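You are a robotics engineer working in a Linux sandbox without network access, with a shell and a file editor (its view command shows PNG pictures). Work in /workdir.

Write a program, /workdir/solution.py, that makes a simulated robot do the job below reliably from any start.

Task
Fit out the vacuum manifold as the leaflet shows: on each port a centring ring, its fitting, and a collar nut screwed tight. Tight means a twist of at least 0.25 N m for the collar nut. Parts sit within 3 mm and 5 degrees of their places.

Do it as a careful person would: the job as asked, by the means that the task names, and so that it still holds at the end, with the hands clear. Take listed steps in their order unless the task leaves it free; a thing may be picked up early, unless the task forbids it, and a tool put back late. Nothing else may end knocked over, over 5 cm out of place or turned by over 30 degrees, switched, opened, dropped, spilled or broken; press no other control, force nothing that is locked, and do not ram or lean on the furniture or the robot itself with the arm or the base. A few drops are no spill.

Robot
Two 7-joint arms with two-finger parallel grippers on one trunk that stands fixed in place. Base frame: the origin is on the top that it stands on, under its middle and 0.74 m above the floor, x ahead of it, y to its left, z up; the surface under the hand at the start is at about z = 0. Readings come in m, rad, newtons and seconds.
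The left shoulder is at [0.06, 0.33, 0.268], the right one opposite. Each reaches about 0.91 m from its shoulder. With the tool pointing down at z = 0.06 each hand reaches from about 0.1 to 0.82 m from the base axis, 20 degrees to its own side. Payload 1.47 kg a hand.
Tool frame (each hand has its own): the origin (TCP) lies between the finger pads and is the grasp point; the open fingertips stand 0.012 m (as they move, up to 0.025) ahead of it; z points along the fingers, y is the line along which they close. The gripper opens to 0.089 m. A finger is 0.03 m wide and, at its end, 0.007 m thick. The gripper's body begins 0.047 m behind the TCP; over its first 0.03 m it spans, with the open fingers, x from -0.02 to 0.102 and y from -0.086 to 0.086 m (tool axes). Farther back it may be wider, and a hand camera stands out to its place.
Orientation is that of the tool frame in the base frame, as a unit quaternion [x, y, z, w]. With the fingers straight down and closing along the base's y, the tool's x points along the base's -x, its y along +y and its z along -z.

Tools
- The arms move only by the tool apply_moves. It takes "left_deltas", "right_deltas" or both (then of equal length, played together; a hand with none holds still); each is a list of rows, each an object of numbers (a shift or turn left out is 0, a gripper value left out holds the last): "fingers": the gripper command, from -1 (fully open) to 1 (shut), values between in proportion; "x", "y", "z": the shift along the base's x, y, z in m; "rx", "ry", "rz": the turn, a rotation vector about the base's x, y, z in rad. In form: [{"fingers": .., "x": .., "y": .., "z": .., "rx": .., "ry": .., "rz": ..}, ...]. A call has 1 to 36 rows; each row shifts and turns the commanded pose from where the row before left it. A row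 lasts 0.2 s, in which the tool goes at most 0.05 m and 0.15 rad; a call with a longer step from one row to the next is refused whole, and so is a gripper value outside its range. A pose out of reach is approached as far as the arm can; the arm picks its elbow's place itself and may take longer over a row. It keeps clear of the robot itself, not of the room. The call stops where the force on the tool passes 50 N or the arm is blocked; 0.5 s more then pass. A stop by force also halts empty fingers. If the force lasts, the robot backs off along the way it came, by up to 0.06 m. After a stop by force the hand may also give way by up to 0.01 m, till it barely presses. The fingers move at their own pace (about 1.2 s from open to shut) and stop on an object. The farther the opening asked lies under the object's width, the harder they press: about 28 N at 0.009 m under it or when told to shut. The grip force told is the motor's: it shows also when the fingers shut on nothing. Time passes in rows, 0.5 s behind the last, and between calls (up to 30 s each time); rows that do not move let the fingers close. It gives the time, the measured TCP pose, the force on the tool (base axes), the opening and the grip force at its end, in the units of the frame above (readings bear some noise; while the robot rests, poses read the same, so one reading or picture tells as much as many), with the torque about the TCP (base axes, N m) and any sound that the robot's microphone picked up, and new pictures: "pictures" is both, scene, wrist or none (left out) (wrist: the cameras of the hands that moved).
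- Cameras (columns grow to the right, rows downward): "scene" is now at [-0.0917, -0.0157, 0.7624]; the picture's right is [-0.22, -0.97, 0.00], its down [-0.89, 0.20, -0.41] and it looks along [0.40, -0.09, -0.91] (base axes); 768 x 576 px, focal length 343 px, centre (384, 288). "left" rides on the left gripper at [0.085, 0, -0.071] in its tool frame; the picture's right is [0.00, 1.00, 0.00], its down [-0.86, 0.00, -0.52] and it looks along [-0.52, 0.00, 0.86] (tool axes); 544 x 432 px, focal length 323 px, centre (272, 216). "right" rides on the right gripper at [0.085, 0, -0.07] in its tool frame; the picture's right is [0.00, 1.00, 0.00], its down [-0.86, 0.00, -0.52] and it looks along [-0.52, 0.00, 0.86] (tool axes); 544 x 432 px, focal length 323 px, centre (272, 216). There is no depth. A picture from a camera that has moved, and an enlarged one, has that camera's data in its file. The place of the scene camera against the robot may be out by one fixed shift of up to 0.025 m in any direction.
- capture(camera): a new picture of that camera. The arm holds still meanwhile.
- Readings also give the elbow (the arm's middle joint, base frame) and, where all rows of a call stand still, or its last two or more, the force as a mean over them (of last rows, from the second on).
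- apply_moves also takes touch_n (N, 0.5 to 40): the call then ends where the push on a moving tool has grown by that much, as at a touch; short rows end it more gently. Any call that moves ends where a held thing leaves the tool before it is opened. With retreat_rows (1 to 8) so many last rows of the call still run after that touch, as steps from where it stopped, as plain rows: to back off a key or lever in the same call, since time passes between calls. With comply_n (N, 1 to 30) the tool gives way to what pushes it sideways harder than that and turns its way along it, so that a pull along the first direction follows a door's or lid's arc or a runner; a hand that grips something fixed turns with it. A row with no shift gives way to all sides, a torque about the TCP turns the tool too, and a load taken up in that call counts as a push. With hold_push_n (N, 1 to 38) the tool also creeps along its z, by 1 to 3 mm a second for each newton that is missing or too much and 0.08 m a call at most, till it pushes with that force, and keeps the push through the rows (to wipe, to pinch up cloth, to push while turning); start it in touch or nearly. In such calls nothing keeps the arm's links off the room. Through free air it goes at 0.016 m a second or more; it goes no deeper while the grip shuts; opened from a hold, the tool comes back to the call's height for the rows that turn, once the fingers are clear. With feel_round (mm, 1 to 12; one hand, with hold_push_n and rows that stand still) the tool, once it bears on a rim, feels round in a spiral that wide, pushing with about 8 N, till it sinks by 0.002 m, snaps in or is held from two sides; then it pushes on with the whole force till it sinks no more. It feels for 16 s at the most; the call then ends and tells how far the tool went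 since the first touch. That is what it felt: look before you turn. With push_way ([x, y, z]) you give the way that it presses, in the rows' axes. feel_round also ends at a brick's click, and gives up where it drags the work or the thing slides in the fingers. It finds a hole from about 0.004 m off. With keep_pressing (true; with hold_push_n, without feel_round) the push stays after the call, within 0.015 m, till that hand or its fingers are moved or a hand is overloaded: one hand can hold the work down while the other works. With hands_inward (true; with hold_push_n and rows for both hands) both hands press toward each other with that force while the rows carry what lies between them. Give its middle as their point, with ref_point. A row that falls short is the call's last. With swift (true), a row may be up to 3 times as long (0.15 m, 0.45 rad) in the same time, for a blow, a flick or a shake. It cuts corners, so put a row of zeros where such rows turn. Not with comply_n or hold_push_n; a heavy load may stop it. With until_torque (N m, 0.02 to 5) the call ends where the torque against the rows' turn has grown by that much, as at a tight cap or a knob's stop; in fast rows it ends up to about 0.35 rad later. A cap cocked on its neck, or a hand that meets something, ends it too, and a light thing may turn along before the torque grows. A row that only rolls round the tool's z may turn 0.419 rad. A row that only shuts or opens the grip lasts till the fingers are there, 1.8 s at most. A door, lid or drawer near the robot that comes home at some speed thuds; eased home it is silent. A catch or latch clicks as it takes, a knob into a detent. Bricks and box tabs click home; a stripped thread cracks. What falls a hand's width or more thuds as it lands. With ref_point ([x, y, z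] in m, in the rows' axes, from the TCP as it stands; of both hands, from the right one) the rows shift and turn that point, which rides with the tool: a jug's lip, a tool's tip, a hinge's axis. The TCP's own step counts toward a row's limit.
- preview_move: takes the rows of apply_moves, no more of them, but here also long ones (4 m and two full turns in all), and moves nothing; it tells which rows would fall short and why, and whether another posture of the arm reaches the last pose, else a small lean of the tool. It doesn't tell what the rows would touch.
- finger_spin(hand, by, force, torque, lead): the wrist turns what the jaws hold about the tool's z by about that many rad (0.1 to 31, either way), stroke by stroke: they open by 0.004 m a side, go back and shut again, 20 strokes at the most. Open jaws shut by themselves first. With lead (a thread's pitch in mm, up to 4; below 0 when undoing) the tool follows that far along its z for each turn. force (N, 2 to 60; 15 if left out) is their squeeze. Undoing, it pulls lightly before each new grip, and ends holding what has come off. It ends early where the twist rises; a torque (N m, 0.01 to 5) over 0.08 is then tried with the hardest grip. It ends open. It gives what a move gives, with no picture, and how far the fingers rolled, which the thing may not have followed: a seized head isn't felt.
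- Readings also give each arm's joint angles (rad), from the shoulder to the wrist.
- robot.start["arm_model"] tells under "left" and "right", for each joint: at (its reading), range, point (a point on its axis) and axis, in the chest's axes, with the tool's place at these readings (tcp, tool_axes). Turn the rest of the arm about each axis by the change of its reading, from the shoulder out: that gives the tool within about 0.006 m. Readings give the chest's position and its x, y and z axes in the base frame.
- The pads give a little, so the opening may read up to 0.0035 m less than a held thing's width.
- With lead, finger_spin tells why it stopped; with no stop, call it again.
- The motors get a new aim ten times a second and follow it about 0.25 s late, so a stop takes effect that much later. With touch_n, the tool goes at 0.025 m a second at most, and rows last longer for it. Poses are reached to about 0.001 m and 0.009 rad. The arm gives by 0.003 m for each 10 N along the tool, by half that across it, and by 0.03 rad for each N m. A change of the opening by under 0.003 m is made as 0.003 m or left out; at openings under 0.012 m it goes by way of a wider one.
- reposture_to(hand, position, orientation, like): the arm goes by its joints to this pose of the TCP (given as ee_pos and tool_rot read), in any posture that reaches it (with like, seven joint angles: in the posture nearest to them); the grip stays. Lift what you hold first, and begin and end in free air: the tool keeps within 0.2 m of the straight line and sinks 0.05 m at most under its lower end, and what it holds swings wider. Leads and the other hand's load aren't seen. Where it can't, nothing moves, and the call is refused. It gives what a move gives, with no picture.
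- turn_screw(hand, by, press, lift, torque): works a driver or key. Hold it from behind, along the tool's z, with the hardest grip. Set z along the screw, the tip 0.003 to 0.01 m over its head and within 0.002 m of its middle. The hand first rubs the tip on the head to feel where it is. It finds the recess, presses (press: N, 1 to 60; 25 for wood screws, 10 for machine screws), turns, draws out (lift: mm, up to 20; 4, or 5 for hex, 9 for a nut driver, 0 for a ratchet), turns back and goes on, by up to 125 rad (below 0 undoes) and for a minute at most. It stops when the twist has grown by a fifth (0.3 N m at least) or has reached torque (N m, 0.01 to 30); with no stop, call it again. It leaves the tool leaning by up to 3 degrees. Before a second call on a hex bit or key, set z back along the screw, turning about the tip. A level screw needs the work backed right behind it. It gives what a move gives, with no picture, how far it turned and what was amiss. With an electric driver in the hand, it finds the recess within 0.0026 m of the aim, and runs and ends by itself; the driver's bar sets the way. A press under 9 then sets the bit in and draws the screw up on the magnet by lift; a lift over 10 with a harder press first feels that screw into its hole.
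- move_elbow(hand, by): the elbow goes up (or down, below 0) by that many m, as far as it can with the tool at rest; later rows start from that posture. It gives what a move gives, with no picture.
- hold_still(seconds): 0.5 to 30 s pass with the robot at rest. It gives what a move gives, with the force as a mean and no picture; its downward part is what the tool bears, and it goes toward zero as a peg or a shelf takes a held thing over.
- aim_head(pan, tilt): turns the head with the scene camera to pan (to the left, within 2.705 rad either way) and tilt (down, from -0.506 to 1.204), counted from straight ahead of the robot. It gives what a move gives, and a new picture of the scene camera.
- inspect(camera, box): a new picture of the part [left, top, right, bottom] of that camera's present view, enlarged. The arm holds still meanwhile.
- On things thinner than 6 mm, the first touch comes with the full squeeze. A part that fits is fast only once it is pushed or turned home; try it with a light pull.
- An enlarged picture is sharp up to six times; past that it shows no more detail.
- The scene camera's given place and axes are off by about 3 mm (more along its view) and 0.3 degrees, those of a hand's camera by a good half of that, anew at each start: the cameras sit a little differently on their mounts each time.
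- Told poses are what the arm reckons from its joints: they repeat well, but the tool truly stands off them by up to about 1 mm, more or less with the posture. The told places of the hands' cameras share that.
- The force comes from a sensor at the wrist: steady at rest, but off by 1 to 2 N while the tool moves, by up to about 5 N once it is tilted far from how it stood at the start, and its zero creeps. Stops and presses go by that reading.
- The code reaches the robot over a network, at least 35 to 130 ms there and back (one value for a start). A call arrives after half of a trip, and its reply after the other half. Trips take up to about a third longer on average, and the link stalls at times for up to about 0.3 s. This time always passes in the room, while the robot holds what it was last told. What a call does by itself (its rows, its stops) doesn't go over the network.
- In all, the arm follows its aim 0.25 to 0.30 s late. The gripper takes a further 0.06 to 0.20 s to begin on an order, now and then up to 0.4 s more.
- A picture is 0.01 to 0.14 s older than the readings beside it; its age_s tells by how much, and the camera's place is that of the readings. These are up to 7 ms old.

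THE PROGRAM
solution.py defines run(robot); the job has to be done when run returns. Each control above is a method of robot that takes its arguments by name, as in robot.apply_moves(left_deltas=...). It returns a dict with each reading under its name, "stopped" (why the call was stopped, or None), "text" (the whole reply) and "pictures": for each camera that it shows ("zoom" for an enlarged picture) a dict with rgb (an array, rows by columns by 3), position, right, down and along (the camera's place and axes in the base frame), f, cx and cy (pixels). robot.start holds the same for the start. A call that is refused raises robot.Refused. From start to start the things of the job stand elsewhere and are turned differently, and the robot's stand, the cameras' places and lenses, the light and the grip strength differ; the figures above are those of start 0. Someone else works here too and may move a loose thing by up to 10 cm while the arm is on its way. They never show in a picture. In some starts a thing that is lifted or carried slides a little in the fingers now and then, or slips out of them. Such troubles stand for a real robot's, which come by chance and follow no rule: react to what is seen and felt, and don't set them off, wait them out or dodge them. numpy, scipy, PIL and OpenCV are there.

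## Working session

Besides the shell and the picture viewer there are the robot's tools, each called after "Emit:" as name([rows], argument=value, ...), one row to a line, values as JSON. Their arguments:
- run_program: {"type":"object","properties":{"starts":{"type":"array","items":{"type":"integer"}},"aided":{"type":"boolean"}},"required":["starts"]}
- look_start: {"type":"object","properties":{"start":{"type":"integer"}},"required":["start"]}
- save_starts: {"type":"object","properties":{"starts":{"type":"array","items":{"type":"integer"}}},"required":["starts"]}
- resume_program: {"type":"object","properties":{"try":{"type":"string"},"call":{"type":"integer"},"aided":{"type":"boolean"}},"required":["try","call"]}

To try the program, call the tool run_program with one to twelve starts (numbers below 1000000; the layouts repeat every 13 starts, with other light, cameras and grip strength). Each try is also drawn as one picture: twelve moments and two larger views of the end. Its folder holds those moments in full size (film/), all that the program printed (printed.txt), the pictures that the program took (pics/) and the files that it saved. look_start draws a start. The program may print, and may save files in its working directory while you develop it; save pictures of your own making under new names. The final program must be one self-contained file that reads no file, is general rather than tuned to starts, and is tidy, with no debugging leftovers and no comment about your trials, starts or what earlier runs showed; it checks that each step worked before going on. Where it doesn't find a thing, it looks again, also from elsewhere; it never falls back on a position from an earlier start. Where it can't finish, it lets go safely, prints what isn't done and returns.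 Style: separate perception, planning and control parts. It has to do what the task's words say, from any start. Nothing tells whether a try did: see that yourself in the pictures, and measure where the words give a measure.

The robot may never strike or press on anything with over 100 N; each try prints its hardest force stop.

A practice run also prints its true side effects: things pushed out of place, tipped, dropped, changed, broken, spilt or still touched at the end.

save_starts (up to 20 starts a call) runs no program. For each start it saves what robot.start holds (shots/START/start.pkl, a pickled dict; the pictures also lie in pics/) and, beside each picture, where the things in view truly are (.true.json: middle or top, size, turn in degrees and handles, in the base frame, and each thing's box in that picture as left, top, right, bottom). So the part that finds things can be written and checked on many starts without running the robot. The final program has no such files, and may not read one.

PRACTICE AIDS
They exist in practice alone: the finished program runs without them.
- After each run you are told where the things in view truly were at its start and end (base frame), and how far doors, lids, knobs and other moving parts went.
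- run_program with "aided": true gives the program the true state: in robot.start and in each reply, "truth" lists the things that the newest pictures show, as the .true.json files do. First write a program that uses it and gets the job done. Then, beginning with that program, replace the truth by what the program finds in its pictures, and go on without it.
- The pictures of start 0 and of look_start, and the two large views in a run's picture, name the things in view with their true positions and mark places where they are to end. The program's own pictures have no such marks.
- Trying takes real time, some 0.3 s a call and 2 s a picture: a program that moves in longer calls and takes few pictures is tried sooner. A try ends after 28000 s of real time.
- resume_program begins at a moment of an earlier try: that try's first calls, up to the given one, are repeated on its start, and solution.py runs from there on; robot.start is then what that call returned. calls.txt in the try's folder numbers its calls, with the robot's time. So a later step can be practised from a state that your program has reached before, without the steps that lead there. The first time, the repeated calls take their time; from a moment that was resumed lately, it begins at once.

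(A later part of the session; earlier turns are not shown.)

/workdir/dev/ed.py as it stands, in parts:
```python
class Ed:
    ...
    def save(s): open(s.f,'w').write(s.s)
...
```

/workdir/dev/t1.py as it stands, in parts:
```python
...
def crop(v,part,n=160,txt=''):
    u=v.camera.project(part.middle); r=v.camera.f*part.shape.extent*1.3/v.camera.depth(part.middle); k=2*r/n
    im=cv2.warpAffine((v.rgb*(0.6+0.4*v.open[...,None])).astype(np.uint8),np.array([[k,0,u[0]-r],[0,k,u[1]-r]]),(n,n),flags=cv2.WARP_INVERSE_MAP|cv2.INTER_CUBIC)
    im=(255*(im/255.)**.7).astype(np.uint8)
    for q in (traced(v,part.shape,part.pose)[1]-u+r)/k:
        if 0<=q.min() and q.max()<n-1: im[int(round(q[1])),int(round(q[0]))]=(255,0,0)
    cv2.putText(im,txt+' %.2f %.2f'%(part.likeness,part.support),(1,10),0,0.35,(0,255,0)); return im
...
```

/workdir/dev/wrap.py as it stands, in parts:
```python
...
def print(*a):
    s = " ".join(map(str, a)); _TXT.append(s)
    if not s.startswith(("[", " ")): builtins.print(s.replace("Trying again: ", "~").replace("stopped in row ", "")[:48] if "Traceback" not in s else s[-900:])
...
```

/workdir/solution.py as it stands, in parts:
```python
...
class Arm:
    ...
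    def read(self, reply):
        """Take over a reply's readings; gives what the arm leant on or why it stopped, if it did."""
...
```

Emit:
run_program(starts=[207,208,209,210,211,212,216])

```text
start 207: the program ran to its end; ended at 873 s after 361 calls; force stops 0; side effects: none; picture: runs/052_start207/film.png
truly, at the start (base frame, m): centring ring middle [0.442, -0.125, 0.007], turned 45.0 degrees; vent plug middle [0.145, -0.173, 0.024], turned -38.0 degrees; centring ring middle [0.367, -0.147, 0.007], turned 59.0 degrees; vacuum sensor middle [0.216, -0.223, 0.026], turned -79.0 degrees; centring ring middle [0.13, -0.061, 0.007], turned -97.0 degrees; hose nozzle middle [0.325, -0.322, 0.024], turned 44.0 degrees; collar nut middle [0.372, -0.585, 0.013], turned -154.0 degrees; collar nut middle [0.085, -0.571, 0.013], turned 155.0 degrees; collar nut middle [0.194, -0.419, 0.013], turned -56.0 degrees; thermometer pocket middle [0.138, -0.769, 0.05], turned -90.0 degrees; stem thermometer middle [0.2, -0.769, 0.049], turned -90.0 degrees; stirrer gland middle [0.262, -0.769, 0.077], turned -90.0 degrees; hand nut middle [0.26, 0.126, 0.084], turned -90.0 degrees; scrap tray middle [0.29, -0.013, 0.018], turned -90.0 degrees; head plate middle [0.152, -0.895, 0.022], turned 90.0 degrees; leaflet middle [0.539, 0.172, 0.133], turned -90.0 degrees
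truly, at the end (base frame, m): centring ring middle [0.26, -0.498, 0.079], turned -35.0 degrees; vent plug middle [0.26, -0.318, 0.106], turned 37.0 degrees; centring ring middle [0.261, -0.318, 0.079], turned 29.0 degrees; vacuum sensor middle [0.261, -0.407, 0.108], turned -128.0 degrees; hose nozzle middle [0.26, -0.497, 0.106], turned -18.0 degrees; collar nut middle [0.26, -0.408, 0.08], turned -165.0 degrees; collar nut middle [0.26, -0.498, 0.08], turned 156.0 degrees; collar nut middle [0.26, -0.318, 0.08], turned 14.0 degrees; hand nut middle [0.26, 0.218, 0.084], turned -90.0 degrees
Trying again: stopped in row 4 (right hand): the held thing left the tool; the commanded pose is now the measured one.
Trying again: stopped in row 5 (right hand): the held thing left the tool; the commanded pose is now the measured one.
The manifold is fitted out.

start 208: the program ran to its end; ended at 942 s after 418 calls; force stops 0; side effects: none; picture: runs/052_start208/film.png
truly, at the start (base frame, m): centring ring middle [0.143, -0.063, 0.007], turned -12.0 degrees; vent plug middle [0.516, 0.184, 0.024], turned 163.0 degrees; centring ring middle [0.189, 0.172, 0.007], turned 82.0 degrees; vacuum sensor middle [0.384, -0.065, 0.026], turned -140.0 degrees; centring ring middle [0.261, 0.108, 0.007], turned 3.0 degrees; hose nozzle middle [0.129, 0.017, 0.024], turned -1.0 degrees; collar nut middle [0.322, -0.283, 0.013], turned -104.0 degrees; collar nut middle [0.155, -0.183, 0.013], turned 109.0 degrees; collar nut middle [0.374, -0.162, 0.013], turned 107.0 degrees; leaflet middle [0.558, -0.095, 0.133], turned -90.0 degrees; stirrer gland middle [0.262, -0.469, 0.077], turned -90.0 degrees; stem thermometer middle [0.2, -0.469, 0.049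], turned -90.0 degrees; scrap tray middle [0.29, 0.287, 0.018], turned -90.0 degrees; paddle stirrer middle [0.475, -0.565, 0.09], turned -90.0 degrees; hand nut middle [0.26, 0.426, 0.084], turned -90.0 degrees
truly, at the end (base frame, m): vent plug middle [0.26, -0.018, 0.106], turned 170.0 degrees; vacuum sensor middle [0.261, -0.107, 0.108], turned -151.0 degrees; hose nozzle middle [0.26, -0.198, 0.106], turned 10.0 degrees; collar nut middle [0.26, -0.018, 0.08], turned -49.0 degrees; collar nut middle [0.26, -0.198, 0.08], turned 69.0 degrees; collar nut middle [0.26, -0.108, 0.08], turned 88.0 degrees; hand nut middle [0.26, 0.518, 0.084], turned -90.0 degrees; stirrer gland middle [0.262, -0.469, 0.077], turned -90.0 degrees; stem thermometer middle [0.2, -0.469, 0.049], turned -90.0 degrees; pump cover middle [0.26, 0.472, 0.077], turned -90.0 degrees; hand nut middle [0.26, 0.426, 0.084], turned -90.0 degrees; bearing plate middle [0.26, 0.472, 0.061], turned -90.0 degrees; wear plate middle [0.26, 0.472, 0.052], turned -90.0 degrees; thermometer pocket middle [0.138, -0.469, 0.05], turned -90.0 degrees; glass kettle middle [0.303, -0.725, 0.07], turned -90.0 degrees; gland cap middle [0.3, -0.58, 0.007], turned -90.0 degrees
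Trying again: the centring ring did not come along.
Trying again: the vent plug is no longer where it was.
The manifold is fitted out.

start 209: the program ran to its end; ended at 790 s after 294 calls; force stops 0; side effects: none; picture: runs/052_start209/film.png
truly, at the start (base frame, m): centring ring middle [0.262, -0.199, 0.007], turned 146.0 degrees; vent plug middle [0.18, -0.326, 0.024], turned -93.0 degrees; centring ring middle [0.129, -0.118, 0.007], turned 113.0 degrees; vacuum sensor middle [0.435, -0.096, 0.026], turned 166.0 degrees; centring ring middle [0.367, -0.276, 0.007], turned -28.0 degrees; hose nozzle middle [0.136, -0.487, 0.024], turned 136.0 degrees; collar nut middle [0.363, -0.515, 0.013], turned -55.0 degrees; collar nut middle [0.118, -0.588, 0.013], turned 42.0 degrees; collar nut middle [0.392, -0.367, 0.013], turned 76.0 degrees; stem thermometer middle [0.2, -0.769, 0.049], turned -90.0 degrees; stirrer gland middle [0.262, -0.769, 0.077], turned -90.0 degrees; thermometer pocket middle [0.138, -0.769, 0.05], turned -90.0 degrees; scrap tray middle [0.29, -0.013, 0.018], turned -90.0 degrees; hand nut middle [0.26, 0.126, 0.084], turned -90.0 degrees; pump cover middle [0.26, 0.172, 0.077], turned -90.0 degrees; leaflet middle [0.539, 0.172, 0.133], turned -90.0 degrees
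truly, at the end (base frame, m): vent plug middle [0.26, -0.318, 0.106], turned -64.0 degrees; vacuum sensor middle [0.261, -0.407, 0.108], turned 117.0 degrees; centring ring middle [0.26, -0.318, 0.079], turned -45.0 degrees; hose nozzle middle [0.26, -0.498, 0.106], turned 155.0 degrees; collar nut middle [0.26, -0.408, 0.08], turned -57.0 degrees; collar nut middle [0.26, -0.318, 0.08], turned 47.0 degrees; collar nut middle [0.26, -0.498, 0.08], turned 27.0 degrees; stirrer gland middle [0.262, -0.769, 0.077], turned -90.0 degrees; hand nut middle [0.26, 0.218, 0.084], turned -90.0 degrees
The manifold is fitted out.

start 210: the program ran to its end; ended at 805 s after 282 calls; force stops 0; side effects: none; picture: runs/052_start210/film.png
truly, at the start (base frame, m): centring ring middle [0.159, -0.016, 0.007], turned 81.0 degrees; vent plug middle [0.358, -0.199, 0.024], turned -53.0 degrees; centring ring middle [0.388, -0.073, 0.007], turned 118.0 degrees; vacuum sensor middle [0.378, 0.12, 0.026], turned 99.0 degrees; centring ring middle [0.22, 0.058, 0.007], turned 129.0 degrees; hose nozzle middle [0.299, 0.088, 0.024], turned -23.0 degrees; collar nut middle [0.334, -0.285, 0.013], turned -121.0 degrees; collar nut middle [0.397, -0.404, 0.013], turned -168.0 degrees; collar nut middle [0.146, -0.154, 0.013], turned 77.0 degrees; stirrer gland middle [0.262, -0.519, 0.077], turned -90.0 degrees; paddle stirrer middle [0.475, -0.615, 0.09], turned -90.0 degrees; leaflet middle [0.572, -0.137, 0.133], turned -97.0 degrees; gland cap middle [0.3, -0.63, 0.007], turned -90.0 degrees
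truly, at the end (base frame, m): vent plug middle [0.26, -0.068, 0.106], turned -54.0 degrees; vacuum sensor middle [0.261, -0.158, 0.108], turned 68.0 degrees; hose nozzle middle [0.26, -0.248, 0.106], turned -44.0 degrees; collar nut middle [0.26, -0.158, 0.08], turned -118.0 degrees; collar nut middle [0.26, -0.068, 0.08], turned -146.0 degrees; collar nut middle [0.26, -0.248, 0.08], turned -8.0 degrees; stirrer gland middle [0.262, -0.519, 0.077], turned -90.0 degrees; stem thermometer middle [0.2, -0.519, 0.049], turned -90.0 degrees; hand nut middle [0.26, 0.468, 0.084], turned -90.0 degrees; thermometer pocket middle [0.138, -0.519, 0.05], turned -90.0 degrees; pump cover middle [0.26, 0.422, 0.077], turned -90.0 degrees; bearing plate middle [0.26, 0.422, 0.061], turned -90.0 degrees; hand nut middle [0.26, 0.376, 0.084], turned -90.0 degrees; wear plate middle [0.26, 0.422, 0.052], turned -90.0 degrees; gland cap middle [0.3, -0.63, 0.007], turned -90.0 degrees; head plate middle [0.152, -0.645, 0.022], turned 90.0 degrees
Trying again: stopped in row 4 (left hand): the held thing left the tool; the commanded pose is now the measured one.
The manifold is fitted out.

start 211: the program ran to its end; ended at 792 s after 302 calls; force stops 0; side effects: none; picture: runs/052_start211/film.png
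truly, at the start (base frame, m): centring ring middle [0.372, -0.077, 0.007], turned 23.0 degrees; vent plug middle [0.172, -0.062, 0.024], turned -84.0 degrees; centring ring middle [0.451, 0.202, 0.007], turned 164.0 degrees; vacuum sensor middle [0.135, 0.168, 0.026], turned -121.0 degrees; centring ring middle [0.156, -0.164, 0.007], turned 140.0 degrees; hose nozzle middle [0.226, 0.068, 0.024], turned -5.0 degrees; collar nut middle [0.337, 0.097, 0.013], turned 81.0 degrees; collar nut middle [0.36, -0.25, 0.013], turned 128.0 degrees; collar nut middle [0.377, -0.165, 0.013], turned -161.0 degrees; leaflet middle [0.588, -0.131, 0.133], turned -87.0 degrees; scrap tray middle [0.29, 0.287, 0.018], turned -90.0 degrees; stirrer gland middle [0.262, -0.469, 0.077], turned -90.0 degrees; stem thermometer middle [0.2, -0.469, 0.049], turned -90.0 degrees
truly, at the end (base frame, m): vent plug middle [0.26, -0.017, 0.106], turned -75.0 degrees; vacuum sensor middle [0.26, -0.108, 0.108], turned -123.0 degrees; hose nozzle middle [0.26, -0.197, 0.106], turned -15.0 degrees; collar nut middle [0.26, -0.108, 0.08], turned 48.0 degrees; collar nut middle [0.26, -0.198, 0.08], turned -148.0 degrees; collar nut middle [0.26, -0.018, 0.08], turned -171.0 degrees; hand nut middle [0.26, 0.518, 0.084], turned -90.0 degrees; stirrer gland middle [0.262, -0.469, 0.077], turned -90.0 degrees; stem thermometer middle [0.2, -0.469, 0.049], turned -90.0 degrees; pump cover middle [0.26, 0.472, 0.077], turned -90.0 degrees; hand nut middle [0.26, 0.426, 0.084], turned -90.0 degrees; bearing plate middle [0.26, 0.472, 0.061], turned -90.0 degrees; wear plate middle [0.26, 0.472, 0.052], turned -90.0 degrees; thermometer pocket middle [0.138, -0.469, 0.05], turned -90.0 degrees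; glass kettle middle [0.303, -0.725, 0.07], turned -90.0 degrees; gland cap middle [0.3, -0.58, 0.007], turned -90.0 degrees
Trying again: the centring ring is no longer where it was.
The manifold is fitted out.

start 212: the program ran to its end; ended at 866 s after 334 calls; force stops 0; side effects: none; picture: runs/052_start212/film.png
truly, at the start (base frame, m): centring ring middle [0.398, -0.183, 0.007], turned 98.0 degrees; vent plug middle [0.341, -0.266, 0.024], turned 108.0 degrees; centring ring middle [0.252, 0.099, 0.007], turned 147.0 degrees; vacuum sensor middle [0.338, -0.159, 0.026], turned -3.0 degrees; centring ring middle [0.115, 0.009, 0.007], turned -57.0 degrees; hose nozzle middle [0.461, 0.171, 0.024], turned 117.0 degrees; collar nut middle [0.192, -0.082, 0.013], turned 148.0 degrees; collar nut middle [0.399, -0.05, 0.013], turned -45.0 degrees; paddle stirrer middle [0.475, -0.565, 0.09], turned -90.0 degrees; leaflet middle [0.567, -0.138, 0.133], turned -89.0 degrees; scrap tray middle [0.29, 0.287, 0.018], turned -90.0 degrees; leaflet middle [0.624, -0.725, 0.133], turned -90.0 degrees
truly, at the end (base frame, m): vent plug middle [0.259, -0.018, 0.106], turned 153.0 degrees; vacuum sensor middle [0.26, -0.108, 0.108], turned -4.0 degrees; hose nozzle middle [0.26, -0.198, 0.106], turned 69.0 degrees; collar nut middle [0.26, -0.198, 0.08], turned 99.0 degrees; collar nut middle [0.26, -0.108, 0.08], turned -167.0 degrees; collar nut middle [0.26, -0.018, 0.08], turned -33.0 degrees; hand nut middle [0.26, 0.518, 0.084], turned -90.0 degrees; stirrer gland middle [0.262, -0.469, 0.077], turned -90.0 degrees; stem thermometer middle [0.2, -0.469, 0.049], turned -90.0 degrees; pump cover middle [0.26, 0.472, 0.077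], turned -90.0 degrees; hand nut middle [0.26, 0.426, 0.084], turned -90.0 degrees; bearing plate middle [0.26, 0.472, 0.061], turned -90.0 degrees; thermometer pocket middle [0.138, -0.469, 0.05], turned -90.0 degrees; glass kettle middle [0.303, -0.725, 0.07], turned -90.0 degrees; gland cap middle [0.3, -0.58, 0.007], turned -90.0 degrees; head plate middle [0.152, -0.595, 0.022], turned 90.0 degrees
Trying again: stopped in row 1 (left hand): the held thing left the tool; the commanded pose is now the measured one.
Trying again: stopped in row 4 (left hand): the held thing left the tool; the commanded pose is now the measured one.
Trying again: stopped in row 5 (left hand): the held thing left the tool; the commanded pose is now the measured one.
The manifold is fitted out.

start 216: the program ran to its end; ended at 886 s after 344 calls; force stops 0; side effects: none; picture: runs/052_start216/film.png
truly, at the start (base frame, m): centring ring middle [0.347, -0.041, 0.007], turned 88.0 degrees; vent plug middle [0.443, 0.181, 0.024], turned 10.0 degrees; centring ring middle [0.403, -0.047, 0.007], turned 3.0 degrees; vacuum sensor middle [0.347, 0.046, 0.026], turned -8.0 degrees; centring ring middle [0.289, 0.182, 0.007], turned 11.0 degrees; hose nozzle middle [0.145, -0.093, 0.024], turned -59.0 degrees; collar nut middle [0.4, -0.15, 0.013], turned 120.0 degrees; collar nut middle [0.144, -0.188, 0.013], turned 71.0 degrees; collar nut middle [0.323, -0.334, 0.013], turned -71.0 degrees; stirrer gland middle [0.262, -0.469, 0.077], turned -90.0 degrees; stem thermometer middle [0.2, -0.469, 0.049], turned -90.0 degrees; leaflet middle [0.56, -0.173, 0.133], turned -91.0 degrees; paddle stirrer middle [0.475, -0.565, 0.09], turned -90.0 degrees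; scrap tray middle [0.29, 0.287, 0.018], turned -90.0 degrees; gland cap middle [0.3, -0.58, 0.007], turned -90.0 degrees
truly, at the end (base frame, m): vent plug middle [0.26, -0.018, 0.106], turned -35.0 degrees; vacuum sensor middle [0.26, -0.108, 0.108], turned -29.0 degrees; hose nozzle middle [0.26, -0.198, 0.106], turned 55.0 degrees; collar nut middle [0.26, -0.198, 0.08], turned -159.0 degrees; collar nut middle [0.26, -0.108, 0.08], turned 39.0 degrees; collar nut middle [0.26, -0.018, 0.08], turned -81.0 degrees; hand nut middle [0.26, 0.518, 0.084], turned -90.0 degrees; stirrer gland middle [0.262, -0.469, 0.077], turned -90.0 degrees; stem thermometer middle [0.2, -0.469, 0.049], turned -90.0 degrees; pump cover middle [0.26, 0.472, 0.077], turned -90.0 degrees; hand nut middle [0.26, 0.426, 0.084], turned -90.0 degrees; bearing plate middle [0.26, 0.472, 0.061], turned -90.0 degrees; wear plate middle [0.26, 0.472, 0.052], turned -90.0 degrees; thermometer pocket middle [0.138, -0.469, 0.05], turned -90.0 degrees; glass kettle middle [0.303, -0.725, 0.07], turned -90.0 degrees; gland cap middle [0.3, -0.58, 0.007], turned -90.0 degrees
Trying again: stopped in row 2 (left hand): the held thing left the tool; the commanded pose is now the measured one.
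Trying again: stopped in row 12 (left hand): the held thing left the tool; the commanded pose is now the measured one.
The manifold is fitted out.
```

Emit:
run_program(starts=[213,214,215,217,218,219])

```text
start 213: the program ran to its end; ended at 972 s after 373 calls; force stops 0; side effects: none; picture: runs/053_start213/film.png
truly, at the start (base frame, m): centring ring middle [0.188, 0.211, 0.007], turned -29.0 degrees; vent plug middle [0.27, 0.141, 0.024], turned 60.0 degrees; centring ring middle [0.096, -0.056, 0.007], turned 180.0 degrees; vacuum sensor middle [0.355, -0.04, 0.026], turned -50.0 degrees; centring ring middle [0.158, -0.001, 0.007], turned 144.0 degrees; hose nozzle middle [0.362, 0.158, 0.024], turned 67.0 degrees; collar nut middle [0.157, -0.258, 0.013], turned -28.0 degrees; collar nut middle [0.402, -0.295, 0.013], turned -176.0 degrees; collar nut middle [0.371, -0.113, 0.013], turned -18.0 degrees; stirrer gland middle [0.262, -0.469, 0.077], turned -90.0 degrees; leaflet middle [0.587, -0.087, 0.133], turned -95.0 degrees; stem thermometer middle [0.2, -0.469, 0.049], turned -90.0 degrees; scrap tray middle [0.29, 0.287, 0.018], turned -90.0 degrees; paddle stirrer middle [0.475, -0.565, 0.09], turned -90.0 degrees; hand nut middle [0.26, 0.426, 0.084], turned -90.0 degrees; gland cap middle [0.3, -0.58, 0.007], turned -90.0 degrees
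truly, at the end (base frame, m): vent plug middle [0.26, -0.017, 0.106], turned 51.0 degrees; centring ring middle [0.26, -0.197, 0.079], turned 129.0 degrees; vacuum sensor middle [0.261, -0.108, 0.108], turned -51.0 degrees; centring ring middle [0.26, -0.018, 0.079], turned 163.0 degrees; hose nozzle middle [0.26, -0.197, 0.106], turned 83.0 degrees; collar nut middle [0.26, -0.198, 0.08], turned -27.0 degrees; collar nut middle [0.26, -0.108, 0.08], turned -116.0 degrees; collar nut middle [0.26, -0.018, 0.08], turned -18.0 degrees; hand nut middle [0.26, 0.518, 0.084], turned -90.0 degrees; stirrer gland middle [0.262, -0.469, 0.077], turned -90.0 degrees; stem thermometer middle [0.2, -0.469, 0.049], turned -90.0 degrees; pump cover middle [0.26, 0.472, 0.077], turned -90.0 degrees; thermometer pocket middle [0.138, -0.469, 0.05], turned -90.0 degrees; glass kettle middle [0.303, -0.725, 0.07], turned -90.0 degrees; gland cap middle [0.3, -0.58, 0.007], turned -90.0 degrees; head plate middle [0.152, -0.595, 0.022], turned 90.0 degrees
Trying again: stopped in row 12 (right hand): the held thing left the tool; the commanded pose is now the measured one.
Trying again: stopped in row 7 (right hand): the held thing left the tool; the commanded pose is now the measured one.
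Trying again: stopped in row 18 (right hand): the held thing left the tool; the commanded pose is now the measured one.
Trying again: stopped in row 11 (right hand): the held thing left the tool; the commanded pose is now the measured one.
The manifold is fitted out.

start 214: the program ran to its end; ended at 767 s after 301 calls; force stops 0; side effects: none; picture: runs/053_start214/film.png
truly, at the start (base frame, m): centring ring middle [0.06, -0.08, 0.007], turned 71.0 degrees; vent plug middle [0.35, 0.132, 0.024], turned -2.0 degrees; centring ring middle [0.265, 0.029, 0.007], turned -91.0 degrees; vacuum sensor middle [0.313, -0.046, 0.026], turned 47.0 degrees; centring ring middle [0.095, 0.119, 0.007], turned -166.0 degrees; hose nozzle middle [0.079, -0.157, 0.024], turned -97.0 degrees; collar nut middle [0.326, -0.343, 0.013], turned 173.0 degrees; collar nut middle [0.243, -0.364, 0.013], turned 75.0 degrees; collar nut middle [0.362, -0.182, 0.013], turned -43.0 degrees; paddle stirrer middle [0.425, -0.615, 0.09], turned -90.0 degrees; leaflet middle [0.535, -0.194, 0.133], turned -93.0 degrees; leaflet middle [0.574, -0.775, 0.133], turned -90.0 degrees; glass kettle middle [0.253, -0.775, 0.07], turned -90.0 degrees; head plate middle [0.102, -0.645, 0.022], turned 90.0 degrees; scrap tray middle [0.24, 0.237, 0.018], turned -90.0 degrees
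truly, at the end (base frame, m): centring ring middle [0.21, -0.248, 0.079], turned -66.0 degrees; vent plug middle [0.21, -0.067, 0.106], turned -2.0 degrees; centring ring middle [0.21, -0.068, 0.079], turned -101.0 degrees; vacuum sensor middle [0.21, -0.158, 0.108], turned 45.0 degrees; hose nozzle middle [0.21, -0.248, 0.106], turned -147.0 degrees; collar nut middle [0.21, -0.068, 0.08], turned -109.0 degrees; collar nut middle [0.21, -0.248, 0.08], turned 118.0 degrees; collar nut middle [0.21, -0.158, 0.08], turned -90.0 degrees; stirrer gland middle [0.212, -0.519, 0.077], turned -90.0 degrees; hand nut middle [0.21, 0.468, 0.084], turned -90.0 degrees; stem thermometer middle [0.15, -0.519, 0.049], turned -90.0 degrees; pump cover middle [0.21, 0.422, 0.077], turned -90.0 degrees; thermometer pocket middle [0.088, -0.519, 0.05], turned -90.0 degrees; bearing plate middle [0.21, 0.422, 0.061], turned -90.0 degrees; hand nut middle [0.21, 0.376, 0.084], turned -90.0 degrees; wear plate middle [0.21, 0.422, 0.052], turned -90.0 degrees
Trying again: stopped in row 10 (left hand): the held thing left the tool; the commanded pose is now the measured one.
The manifold is fitted out.

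start 215: the program ran to its end; ended at 772 s after 296 calls; force stops 0; side effects: none; picture: runs/053_start215/film.png
truly, at the start (base frame, m): centring ring middle [0.35, -0.035, 0.007], turned -161.0 degrees; vent plug middle [0.363, -0.218, 0.024], turned -19.0 degrees; centring ring middle [0.359, 0.029, 0.007], turned 57.0 degrees; vacuum sensor middle [0.211, 0.076, 0.026], turned -31.0 degrees; centring ring middle [0.026, 0.097, 0.007], turned -108.0 degrees; hose nozzle middle [0.266, 0.18, 0.024], turned -34.0 degrees; collar nut middle [0.155, -0.128, 0.013], turned 26.0 degrees; collar nut middle [0.328, -0.302, 0.013], turned -35.0 degrees; collar nut middle [0.499, -0.359, 0.013], turned 167.0 degrees; leaflet middle [0.529, -0.09, 0.133], turned -94.0 degrees; paddle stirrer middle [0.475, -0.565, 0.09], turned -90.0 degrees; stirrer gland middle [0.262, -0.469, 0.077], turned -90.0 degrees; stem thermometer middle [0.2, -0.469, 0.049], turned -90.0 degrees; gland cap middle [0.3, -0.58, 0.007], turned -90.0 degrees; leaflet middle [0.624, -0.725, 0.133], turned -90.0 degrees
truly, at the end (base frame, m): vent plug middle [0.261, -0.018, 0.106], turned -21.0 degrees; vacuum sensor middle [0.26, -0.108, 0.108], turned -42.0 degrees; hose nozzle middle [0.26, -0.198, 0.106], turned -64.0 degrees; collar nut middle [0.26, -0.018, 0.08], turned 48.0 degrees; collar nut middle [0.26, -0.108, 0.08], turned -15.0 degrees; collar nut middle [0.26, -0.198, 0.08], turned 161.0 degrees; hand nut middle [0.26, 0.518, 0.084], turned -90.0 degrees; stirrer gland middle [0.262, -0.469, 0.077], turned -90.0 degrees; stem thermometer middle [0.2, -0.469, 0.049], turned -90.0 degrees; pump cover middle [0.26, 0.472, 0.077], turned -90.0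 degrees; hand nut middle [0.26, 0.426, 0.084], turned -90.0 degrees; bearing plate middle [0.26, 0.472, 0.061], turned -90.0 degrees; wear plate middle [0.26, 0.472, 0.052], turned -90.0 degrees; thermometer pocket middle [0.138, -0.469, 0.05], turned -90.0 degrees; glass kettle middle [0.303, -0.725, 0.07], turned -90.0 degrees; gland cap middle [0.3, -0.58, 0.007], turned -90.0 degrees
The manifold is fitted out.

start 217: the program ran to its end; ended at 850 s after 332 calls; force stops 0; side effects: none; picture: runs/053_start217/film.png
truly, at the start (base frame, m): centring ring middle [0.297, 0.067, 0.007], turned 179.0 degrees; vent plug middle [0.373, -0.06, 0.024], turned -174.0 degrees; centring ring middle [0.082, -0.026, 0.007], turned 63.0 degrees; vacuum sensor middle [0.429, 0.207, 0.026], turned 170.0 degrees; centring ring middle [0.134, -0.179, 0.007], turned 50.0 degrees; hose nozzle middle [0.275, 0.167, 0.024], turned 53.0 degrees; collar nut middle [0.331, -0.156, 0.013], turned 71.0 degrees; collar nut middle [0.257, -0.318, 0.013], turned 80.0 degrees; collar nut middle [0.17, -0.045, 0.013], turned -20.0 degrees; paddle stirrer middle [0.475, -0.565, 0.09], turned -90.0 degrees; leaflet middle [0.549, -0.068, 0.133], turned -90.0 degrees; glass kettle middle [0.303, -0.725, 0.07], turned -90.0 degrees; leaflet middle [0.624, -0.725, 0.133], turned -90.0 degrees; scrap tray middle [0.29, 0.287, 0.018], turned -90.0 degrees; head plate middle [0.152, -0.595, 0.022], turned 90.0 degrees
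truly, at the end (base frame, m): centring ring middle [0.26, -0.018, 0.079], turned 179.0 degrees; vent plug middle [0.26, -0.018, 0.106], turned -154.0 degrees; vacuum sensor middle [0.261, -0.108, 0.108], turned 159.0 degrees; hose nozzle middle [0.261, -0.198, 0.106], turned 13.0 degrees; collar nut middle [0.26, -0.198, 0.08], turned 14.0 degrees; collar nut middle [0.26, -0.108, 0.08], turned 113.0 degrees; collar nut middle [0.26, -0.018, 0.08], turned -114.0 degrees; hand nut middle [0.26, 0.518, 0.084], turned -90.0 degrees; stirrer gland middle [0.262, -0.469, 0.077], turned -90.0 degrees; stem thermometer middle [0.2, -0.469, 0.049], turned -90.0 degrees; pump cover middle [0.26, 0.472, 0.077], turned -90.0 degrees; thermometer pocket middle [0.138, -0.469, 0.05], turned -90.0 degrees; glass kettle middle [0.303, -0.725, 0.07], turned -90.0 degrees; gland cap middle [0.3, -0.58, 0.007], turned -90.0 degrees; head plate middle [0.152, -0.595, 0.022], turned 90.0 degrees; paddle stirrer middle [0.475, -0.565, 0.09], turned -90.0 degrees
The manifold is fitted out.

start 218: the program ran to its end; ended at 736 s after 278 calls; force stops 0; side effects: none; picture: runs/053_start218/film.png
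truly, at the start (base frame, m): centring ring middle [0.22, 0.18, 0.007], turned -8.0 degrees; vent plug middle [0.292, 0.12, 0.024], turned -82.0 degrees; centring ring middle [0.355, 0.013, 0.007], turned 112.0 degrees; vacuum sensor middle [0.152, 0.115, 0.026], turned -34.0 degrees; centring ring middle [0.138, 0.054, 0.007], turned -97.0 degrees; hose nozzle middle [0.164, -0.016, 0.024], turned -62.0 degrees; collar nut middle [0.361, -0.073, 0.013], turned -9.0 degrees; collar nut middle [0.379, -0.182, 0.013], turned 166.0 degrees; collar nut middle [0.132, -0.167, 0.013], turned 17.0 degrees; leaflet middle [0.566, -0.134, 0.133], turned -85.0 degrees; scrap tray middle [0.29, 0.287, 0.018], turned -90.0 degrees; hand nut middle [0.26, 0.426, 0.084], turned -90.0 degrees; leaflet middle [0.539, 0.472, 0.133], turned -90.0 degrees; stirrer gland middle [0.262, -0.469, 0.077], turned -90.0 degrees; stem thermometer middle [0.2, -0.469, 0.049], turned -90.0 degrees; pump cover middle [0.26, 0.472, 0.077], turned -90.0 degrees
truly, at the end (base frame, m): vent plug middle [0.26, -0.018, 0.106], turned -102.0 degrees; vacuum sensor middle [0.259, -0.108, 0.108], turned -34.0 degrees; hose nozzle middle [0.26, -0.199, 0.106], turned -43.0 degrees; collar nut middle [0.26, -0.018, 0.08], turned -25.0 degrees; collar nut middle [0.26, -0.108, 0.08], turned 156.0 degrees; collar nut middle [0.26, -0.198, 0.08], turned -30.0 degrees; hand nut middle [0.26, 0.518, 0.084], turned -90.0 degrees; stirrer gland middle [0.262, -0.469, 0.077], turned -90.0 degrees; stem thermometer middle [0.2, -0.469, 0.049], turned -90.0 degrees; pump cover middle [0.26, 0.472, 0.077], turned -90.0 degrees; hand nut middle [0.26, 0.426, 0.084], turned -90.0 degrees; bearing plate middle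 [0.26, 0.472, 0.061], turned -90.0 degrees; wear plate middle [0.26, 0.472, 0.052], turned -90.0 degrees; thermometer pocket middle [0.138, -0.469, 0.05], turned -90.0 degrees; glass kettle middle [0.303, -0.725, 0.07], turned -90.0 degrees; gland cap middle [0.3, -0.58, 0.007], turned -90.0 degrees
The manifold is fitted out.

start 219: the program ran to its end; ended at 731 s after 292 calls; force stops 0; side effects: none; picture: runs/053_start219/film.png
truly, at the start (base frame, m): centring ring middle [0.399, -0.063, 0.007], turned -87.0 degrees; vent plug middle [0.166, 0.112, 0.024], turned 148.0 degrees; centring ring middle [0.392, 0.019, 0.007], turned 65.0 degrees; vacuum sensor middle [0.191, 0.183, 0.026], turned 127.0 degrees; centring ring middle [0.47, 0.171, 0.007], turned 52.0 degrees; hose nozzle middle [0.153, -0.039, 0.024], turned 149.0 degrees; collar nut middle [0.212, -0.32, 0.013], turned 175.0 degrees; collar nut middle [0.365, -0.298, 0.013], turned -16.0 degrees; collar nut middle [0.342, -0.161, 0.013], turned -153.0 degrees; leaflet middle [0.579, -0.106, 0.133], turned -91.0 degrees; stirrer gland middle [0.262, -0.469, 0.077], turned -90.0 degrees; scrap tray middle [0.29, 0.287, 0.018], turned -90.0 degrees; stem thermometer middle [0.2, -0.469, 0.049], turned -90.0 degrees; hand nut middle [0.26, 0.426, 0.084], turned -90.0 degrees
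truly, at the end (base frame, m): vent plug middle [0.26, -0.017, 0.106], turned 154.0 degrees; vacuum sensor middle [0.26, -0.108, 0.108], turned 103.0 degrees; hose nozzle middle [0.261, -0.197, 0.106], turned -179.0 degrees; collar nut middle [0.26, -0.198, 0.08], turned -135.0 degrees; collar nut middle [0.26, -0.108, 0.08], turned -14.0 degrees; collar nut middle [0.26, -0.018, 0.08], turned 177.0 degrees; hand nut middle [0.26, 0.518, 0.084], turned -90.0 degrees; stirrer gland middle [0.262, -0.469, 0.077], turned -90.0 degrees; stem thermometer middle [0.2, -0.469, 0.049], turned -90.0 degrees; pump cover middle [0.26, 0.472, 0.077], turned -90.0 degrees; hand nut middle [0.26, 0.426, 0.084], turned -90.0 degrees; bearing plate middle [0.26, 0.472, 0.061], turned -90.0 degrees; wear plate middle [0.26, 0.472, 0.052], turned -90.0 degrees; thermometer pocket middle [0.138, -0.469, 0.05], turned -90.0 degrees; glass kettle middle [0.303, -0.725, 0.07], turned -90.0 degrees; gland cap middle [0.3, -0.58, 0.007], turned -90.0 degrees
The manifold is fitted out.
```

```bash
cd /workdir && cmp solution.py dev/final_v4.py && cmp solution.py runs/053_start219/solution.py && ls runs/053_start219/film | tr '\n' ' ' && python3 - <<'E'
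import glob, numpy as np
from PIL import Image, ImageDraw
ds=sorted(glob.glob('runs/05[23]_start*'),key=lambda d:int(d.split('start')[1]))
W,H=480,330
im=Image.new('RGB',(W*4,H*4)); df=Image.new('RGB',(W*4,H*4))
for i,d in enumerate(ds):
    a=Image.open(d+'/film.png').convert('RGB').crop((130,630,586,943)).resize((W,H),Image.LANCZOS)
    fs=sorted(glob.glob(d+'/film/*.*g')); f0,f1=(Image.open(f).convert('RGB') for f in (fs[0],fs[11]))
    w,h=f0.size; box=(int(w*.12),int(h*.07),w,int(h*.8))
    a=f1.crop(box).resize((W,H),Image.LANCZOS)
    b=Image.fromarray(np.clip(3*abs(np.asarray(f0,float)-np.asarray(f1,float)),0,255).astype('uint8')).crop(box).resize((W,H),Image.LANCZOS)
    for t,x in((im,a),(df,b)):
        ImageDraw.Draw(x).text((4,4),d.split('start')[1],fill='yellow'); t.paste(x,(i%4*W,i//4*H))
    p=open(d+'/printed.txt').read()
    print(d,'left tool',p.count('left the tool'),'not along',p.count('come along'),'moved',p.count('no longer'),'all',p.count('Trying'))
im.save('/tmp/ends.png'); df.save('/tmp/diffs.png')
E
```

```text
00_0s.png 01_30s.png 02_60s.png 03_85s.png 04_107s.png 05_136s.png 06_185s.png 07_234s.png 08_291s.png 09_422s.png 10_577s.png 11_731s.png runs/052_start207 left tool 2 not along 0 moved 0 all 2
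runs/052_start208 left tool 0 not along 1 moved 1 all 2
runs/052_start209 left tool 0 not along 0 moved 0 all 0
runs/052_start210 left tool 1 not along 0 moved 0 all 1
runs/052_start211 left tool 0 not along 0 moved 1 all 1
runs/052_start212 left tool 3 not along 0 moved 0 all 3
runs/053_start213 left tool 4 not along 0 moved 0 all 4
runs/053_start214 left tool 1 not along 0 moved 0 all 1
runs/053_start215 left tool 0 not along 0 moved 0 all 0
runs/052_start216 left tool 2 not along 0 moved 0 all 2
runs/053_start217 left tool 0 not along 0 moved 0 all 0
runs/053_start218 left tool 0 not along 0 moved 0 all 0
runs/053_start219 left tool 0 not along 0 moved 0 all 0
```

View /tmp/ends.png

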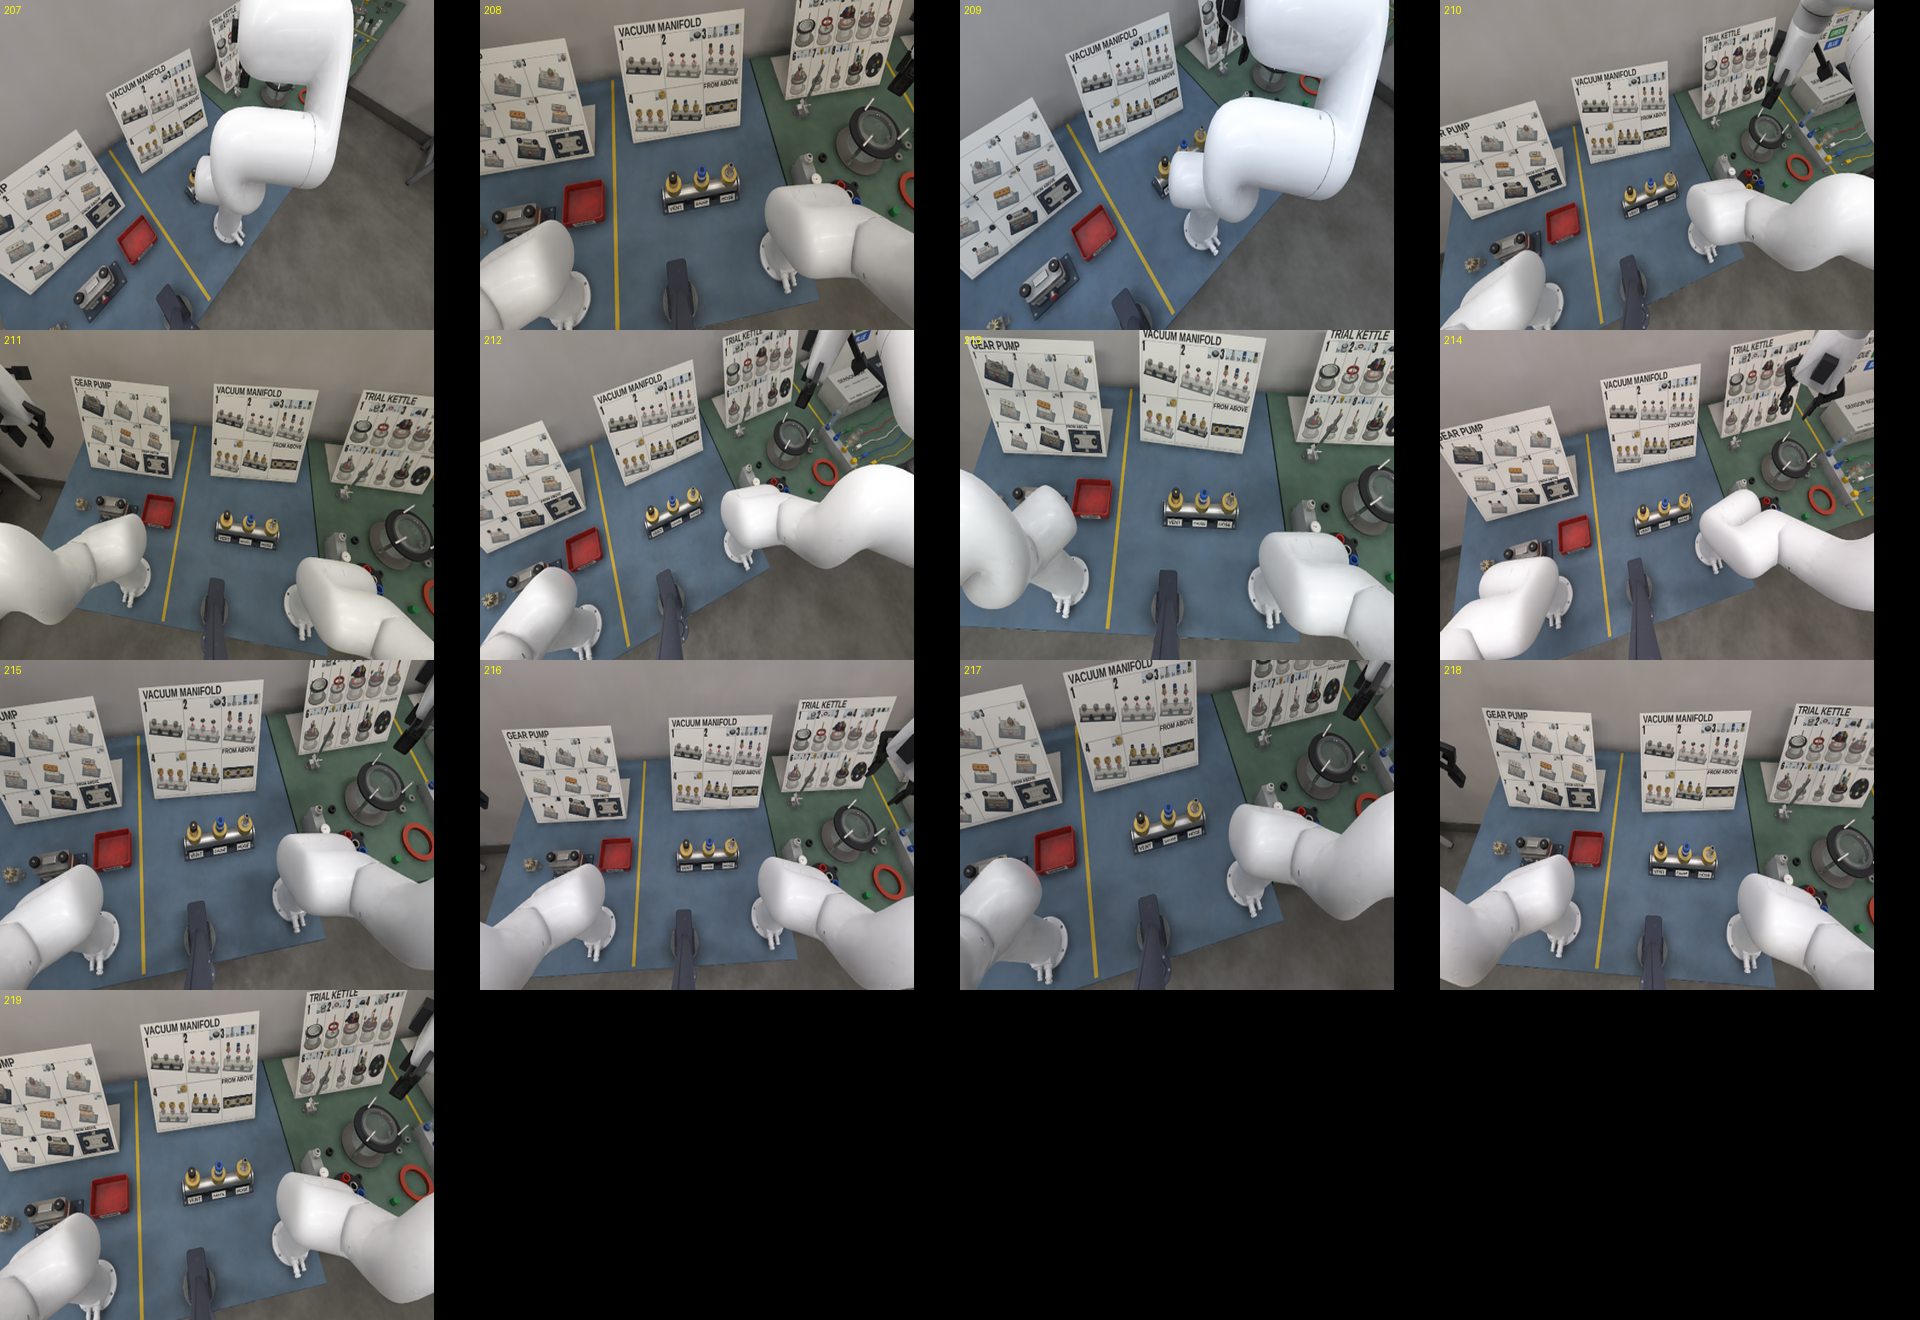

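View /tmp/diffs.png

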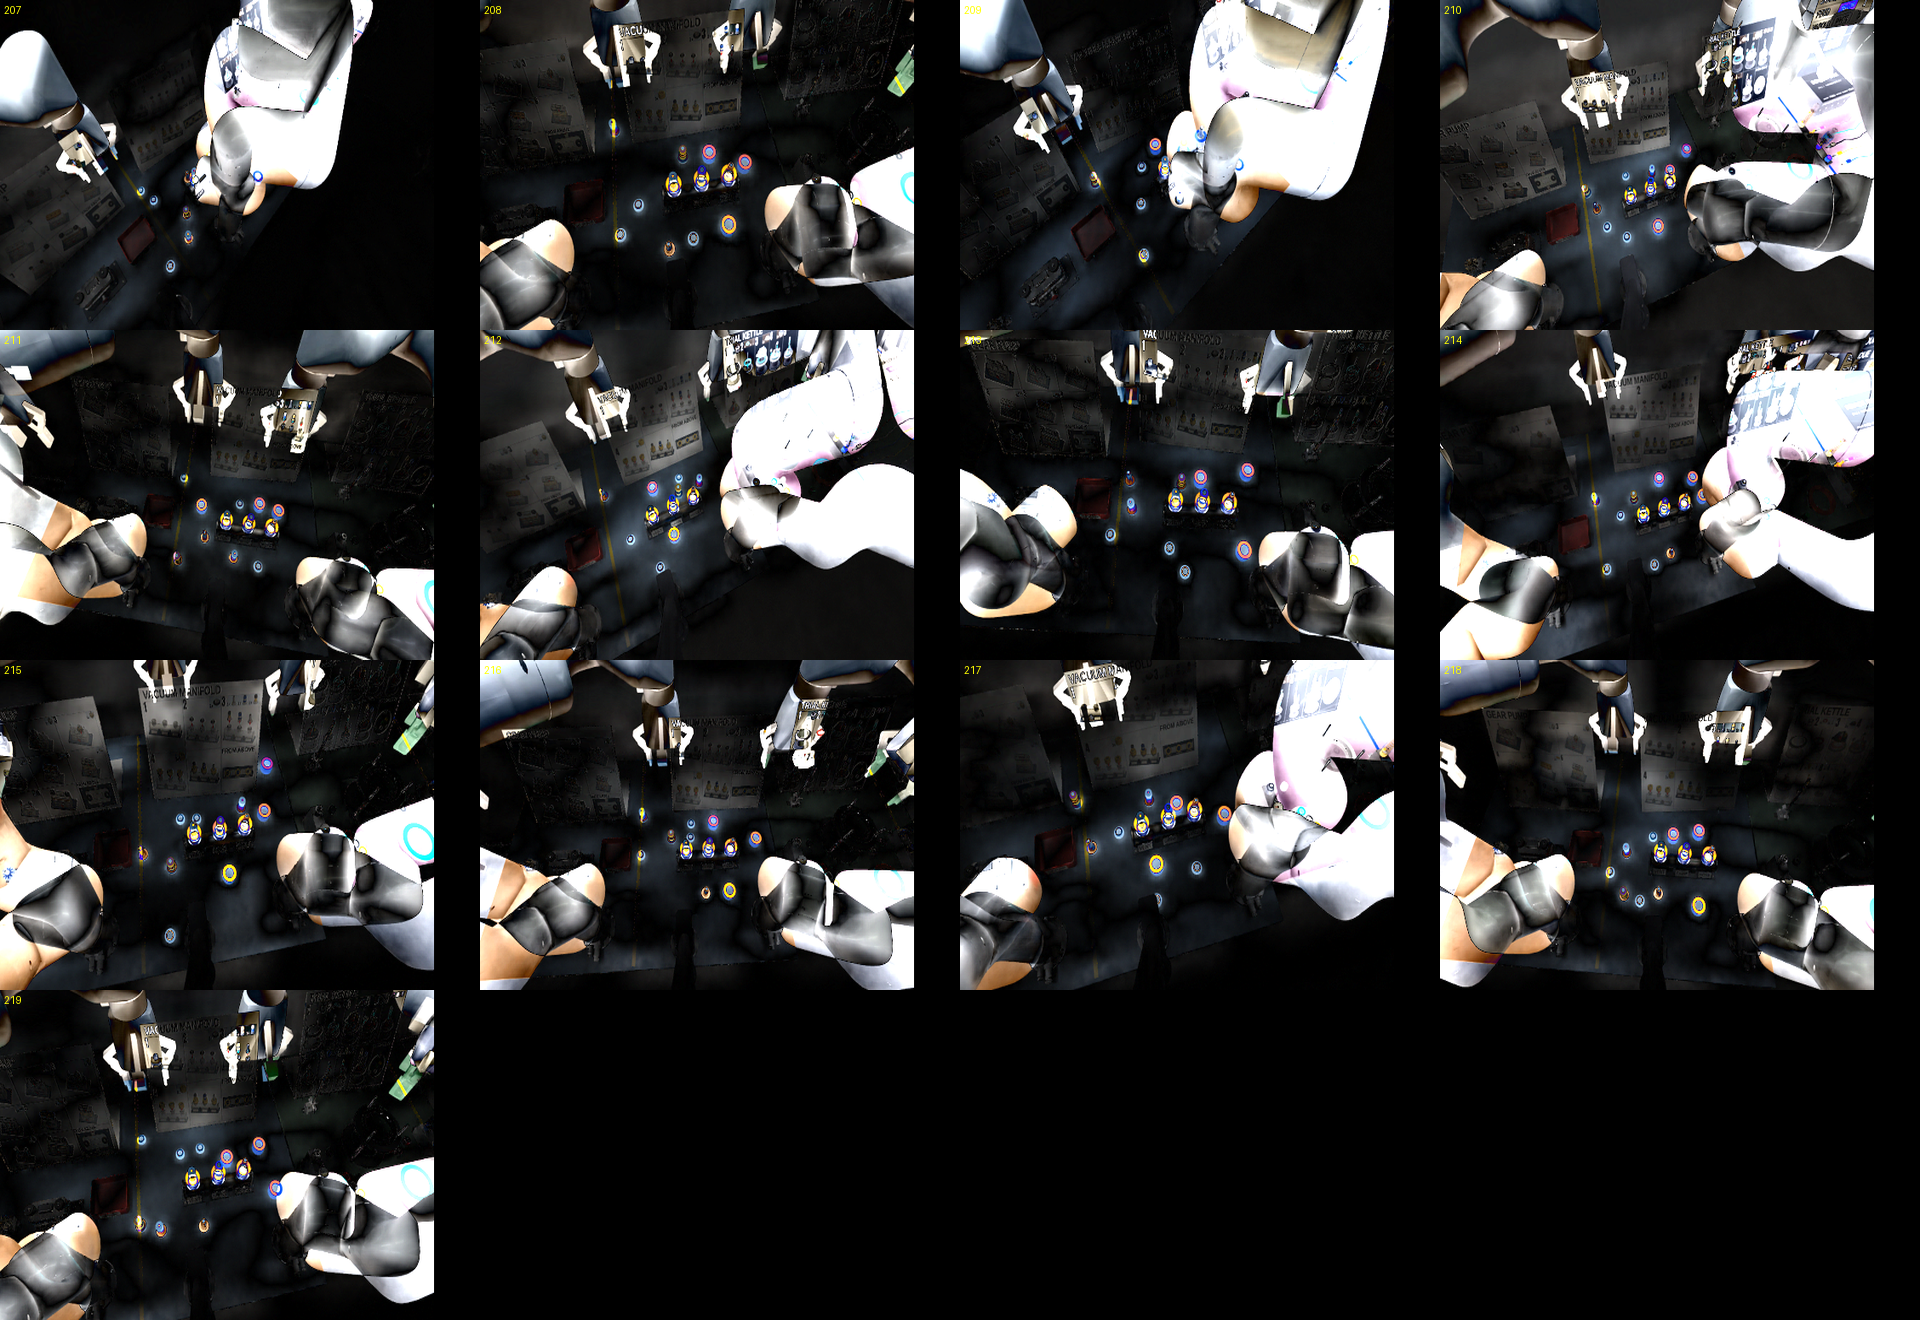

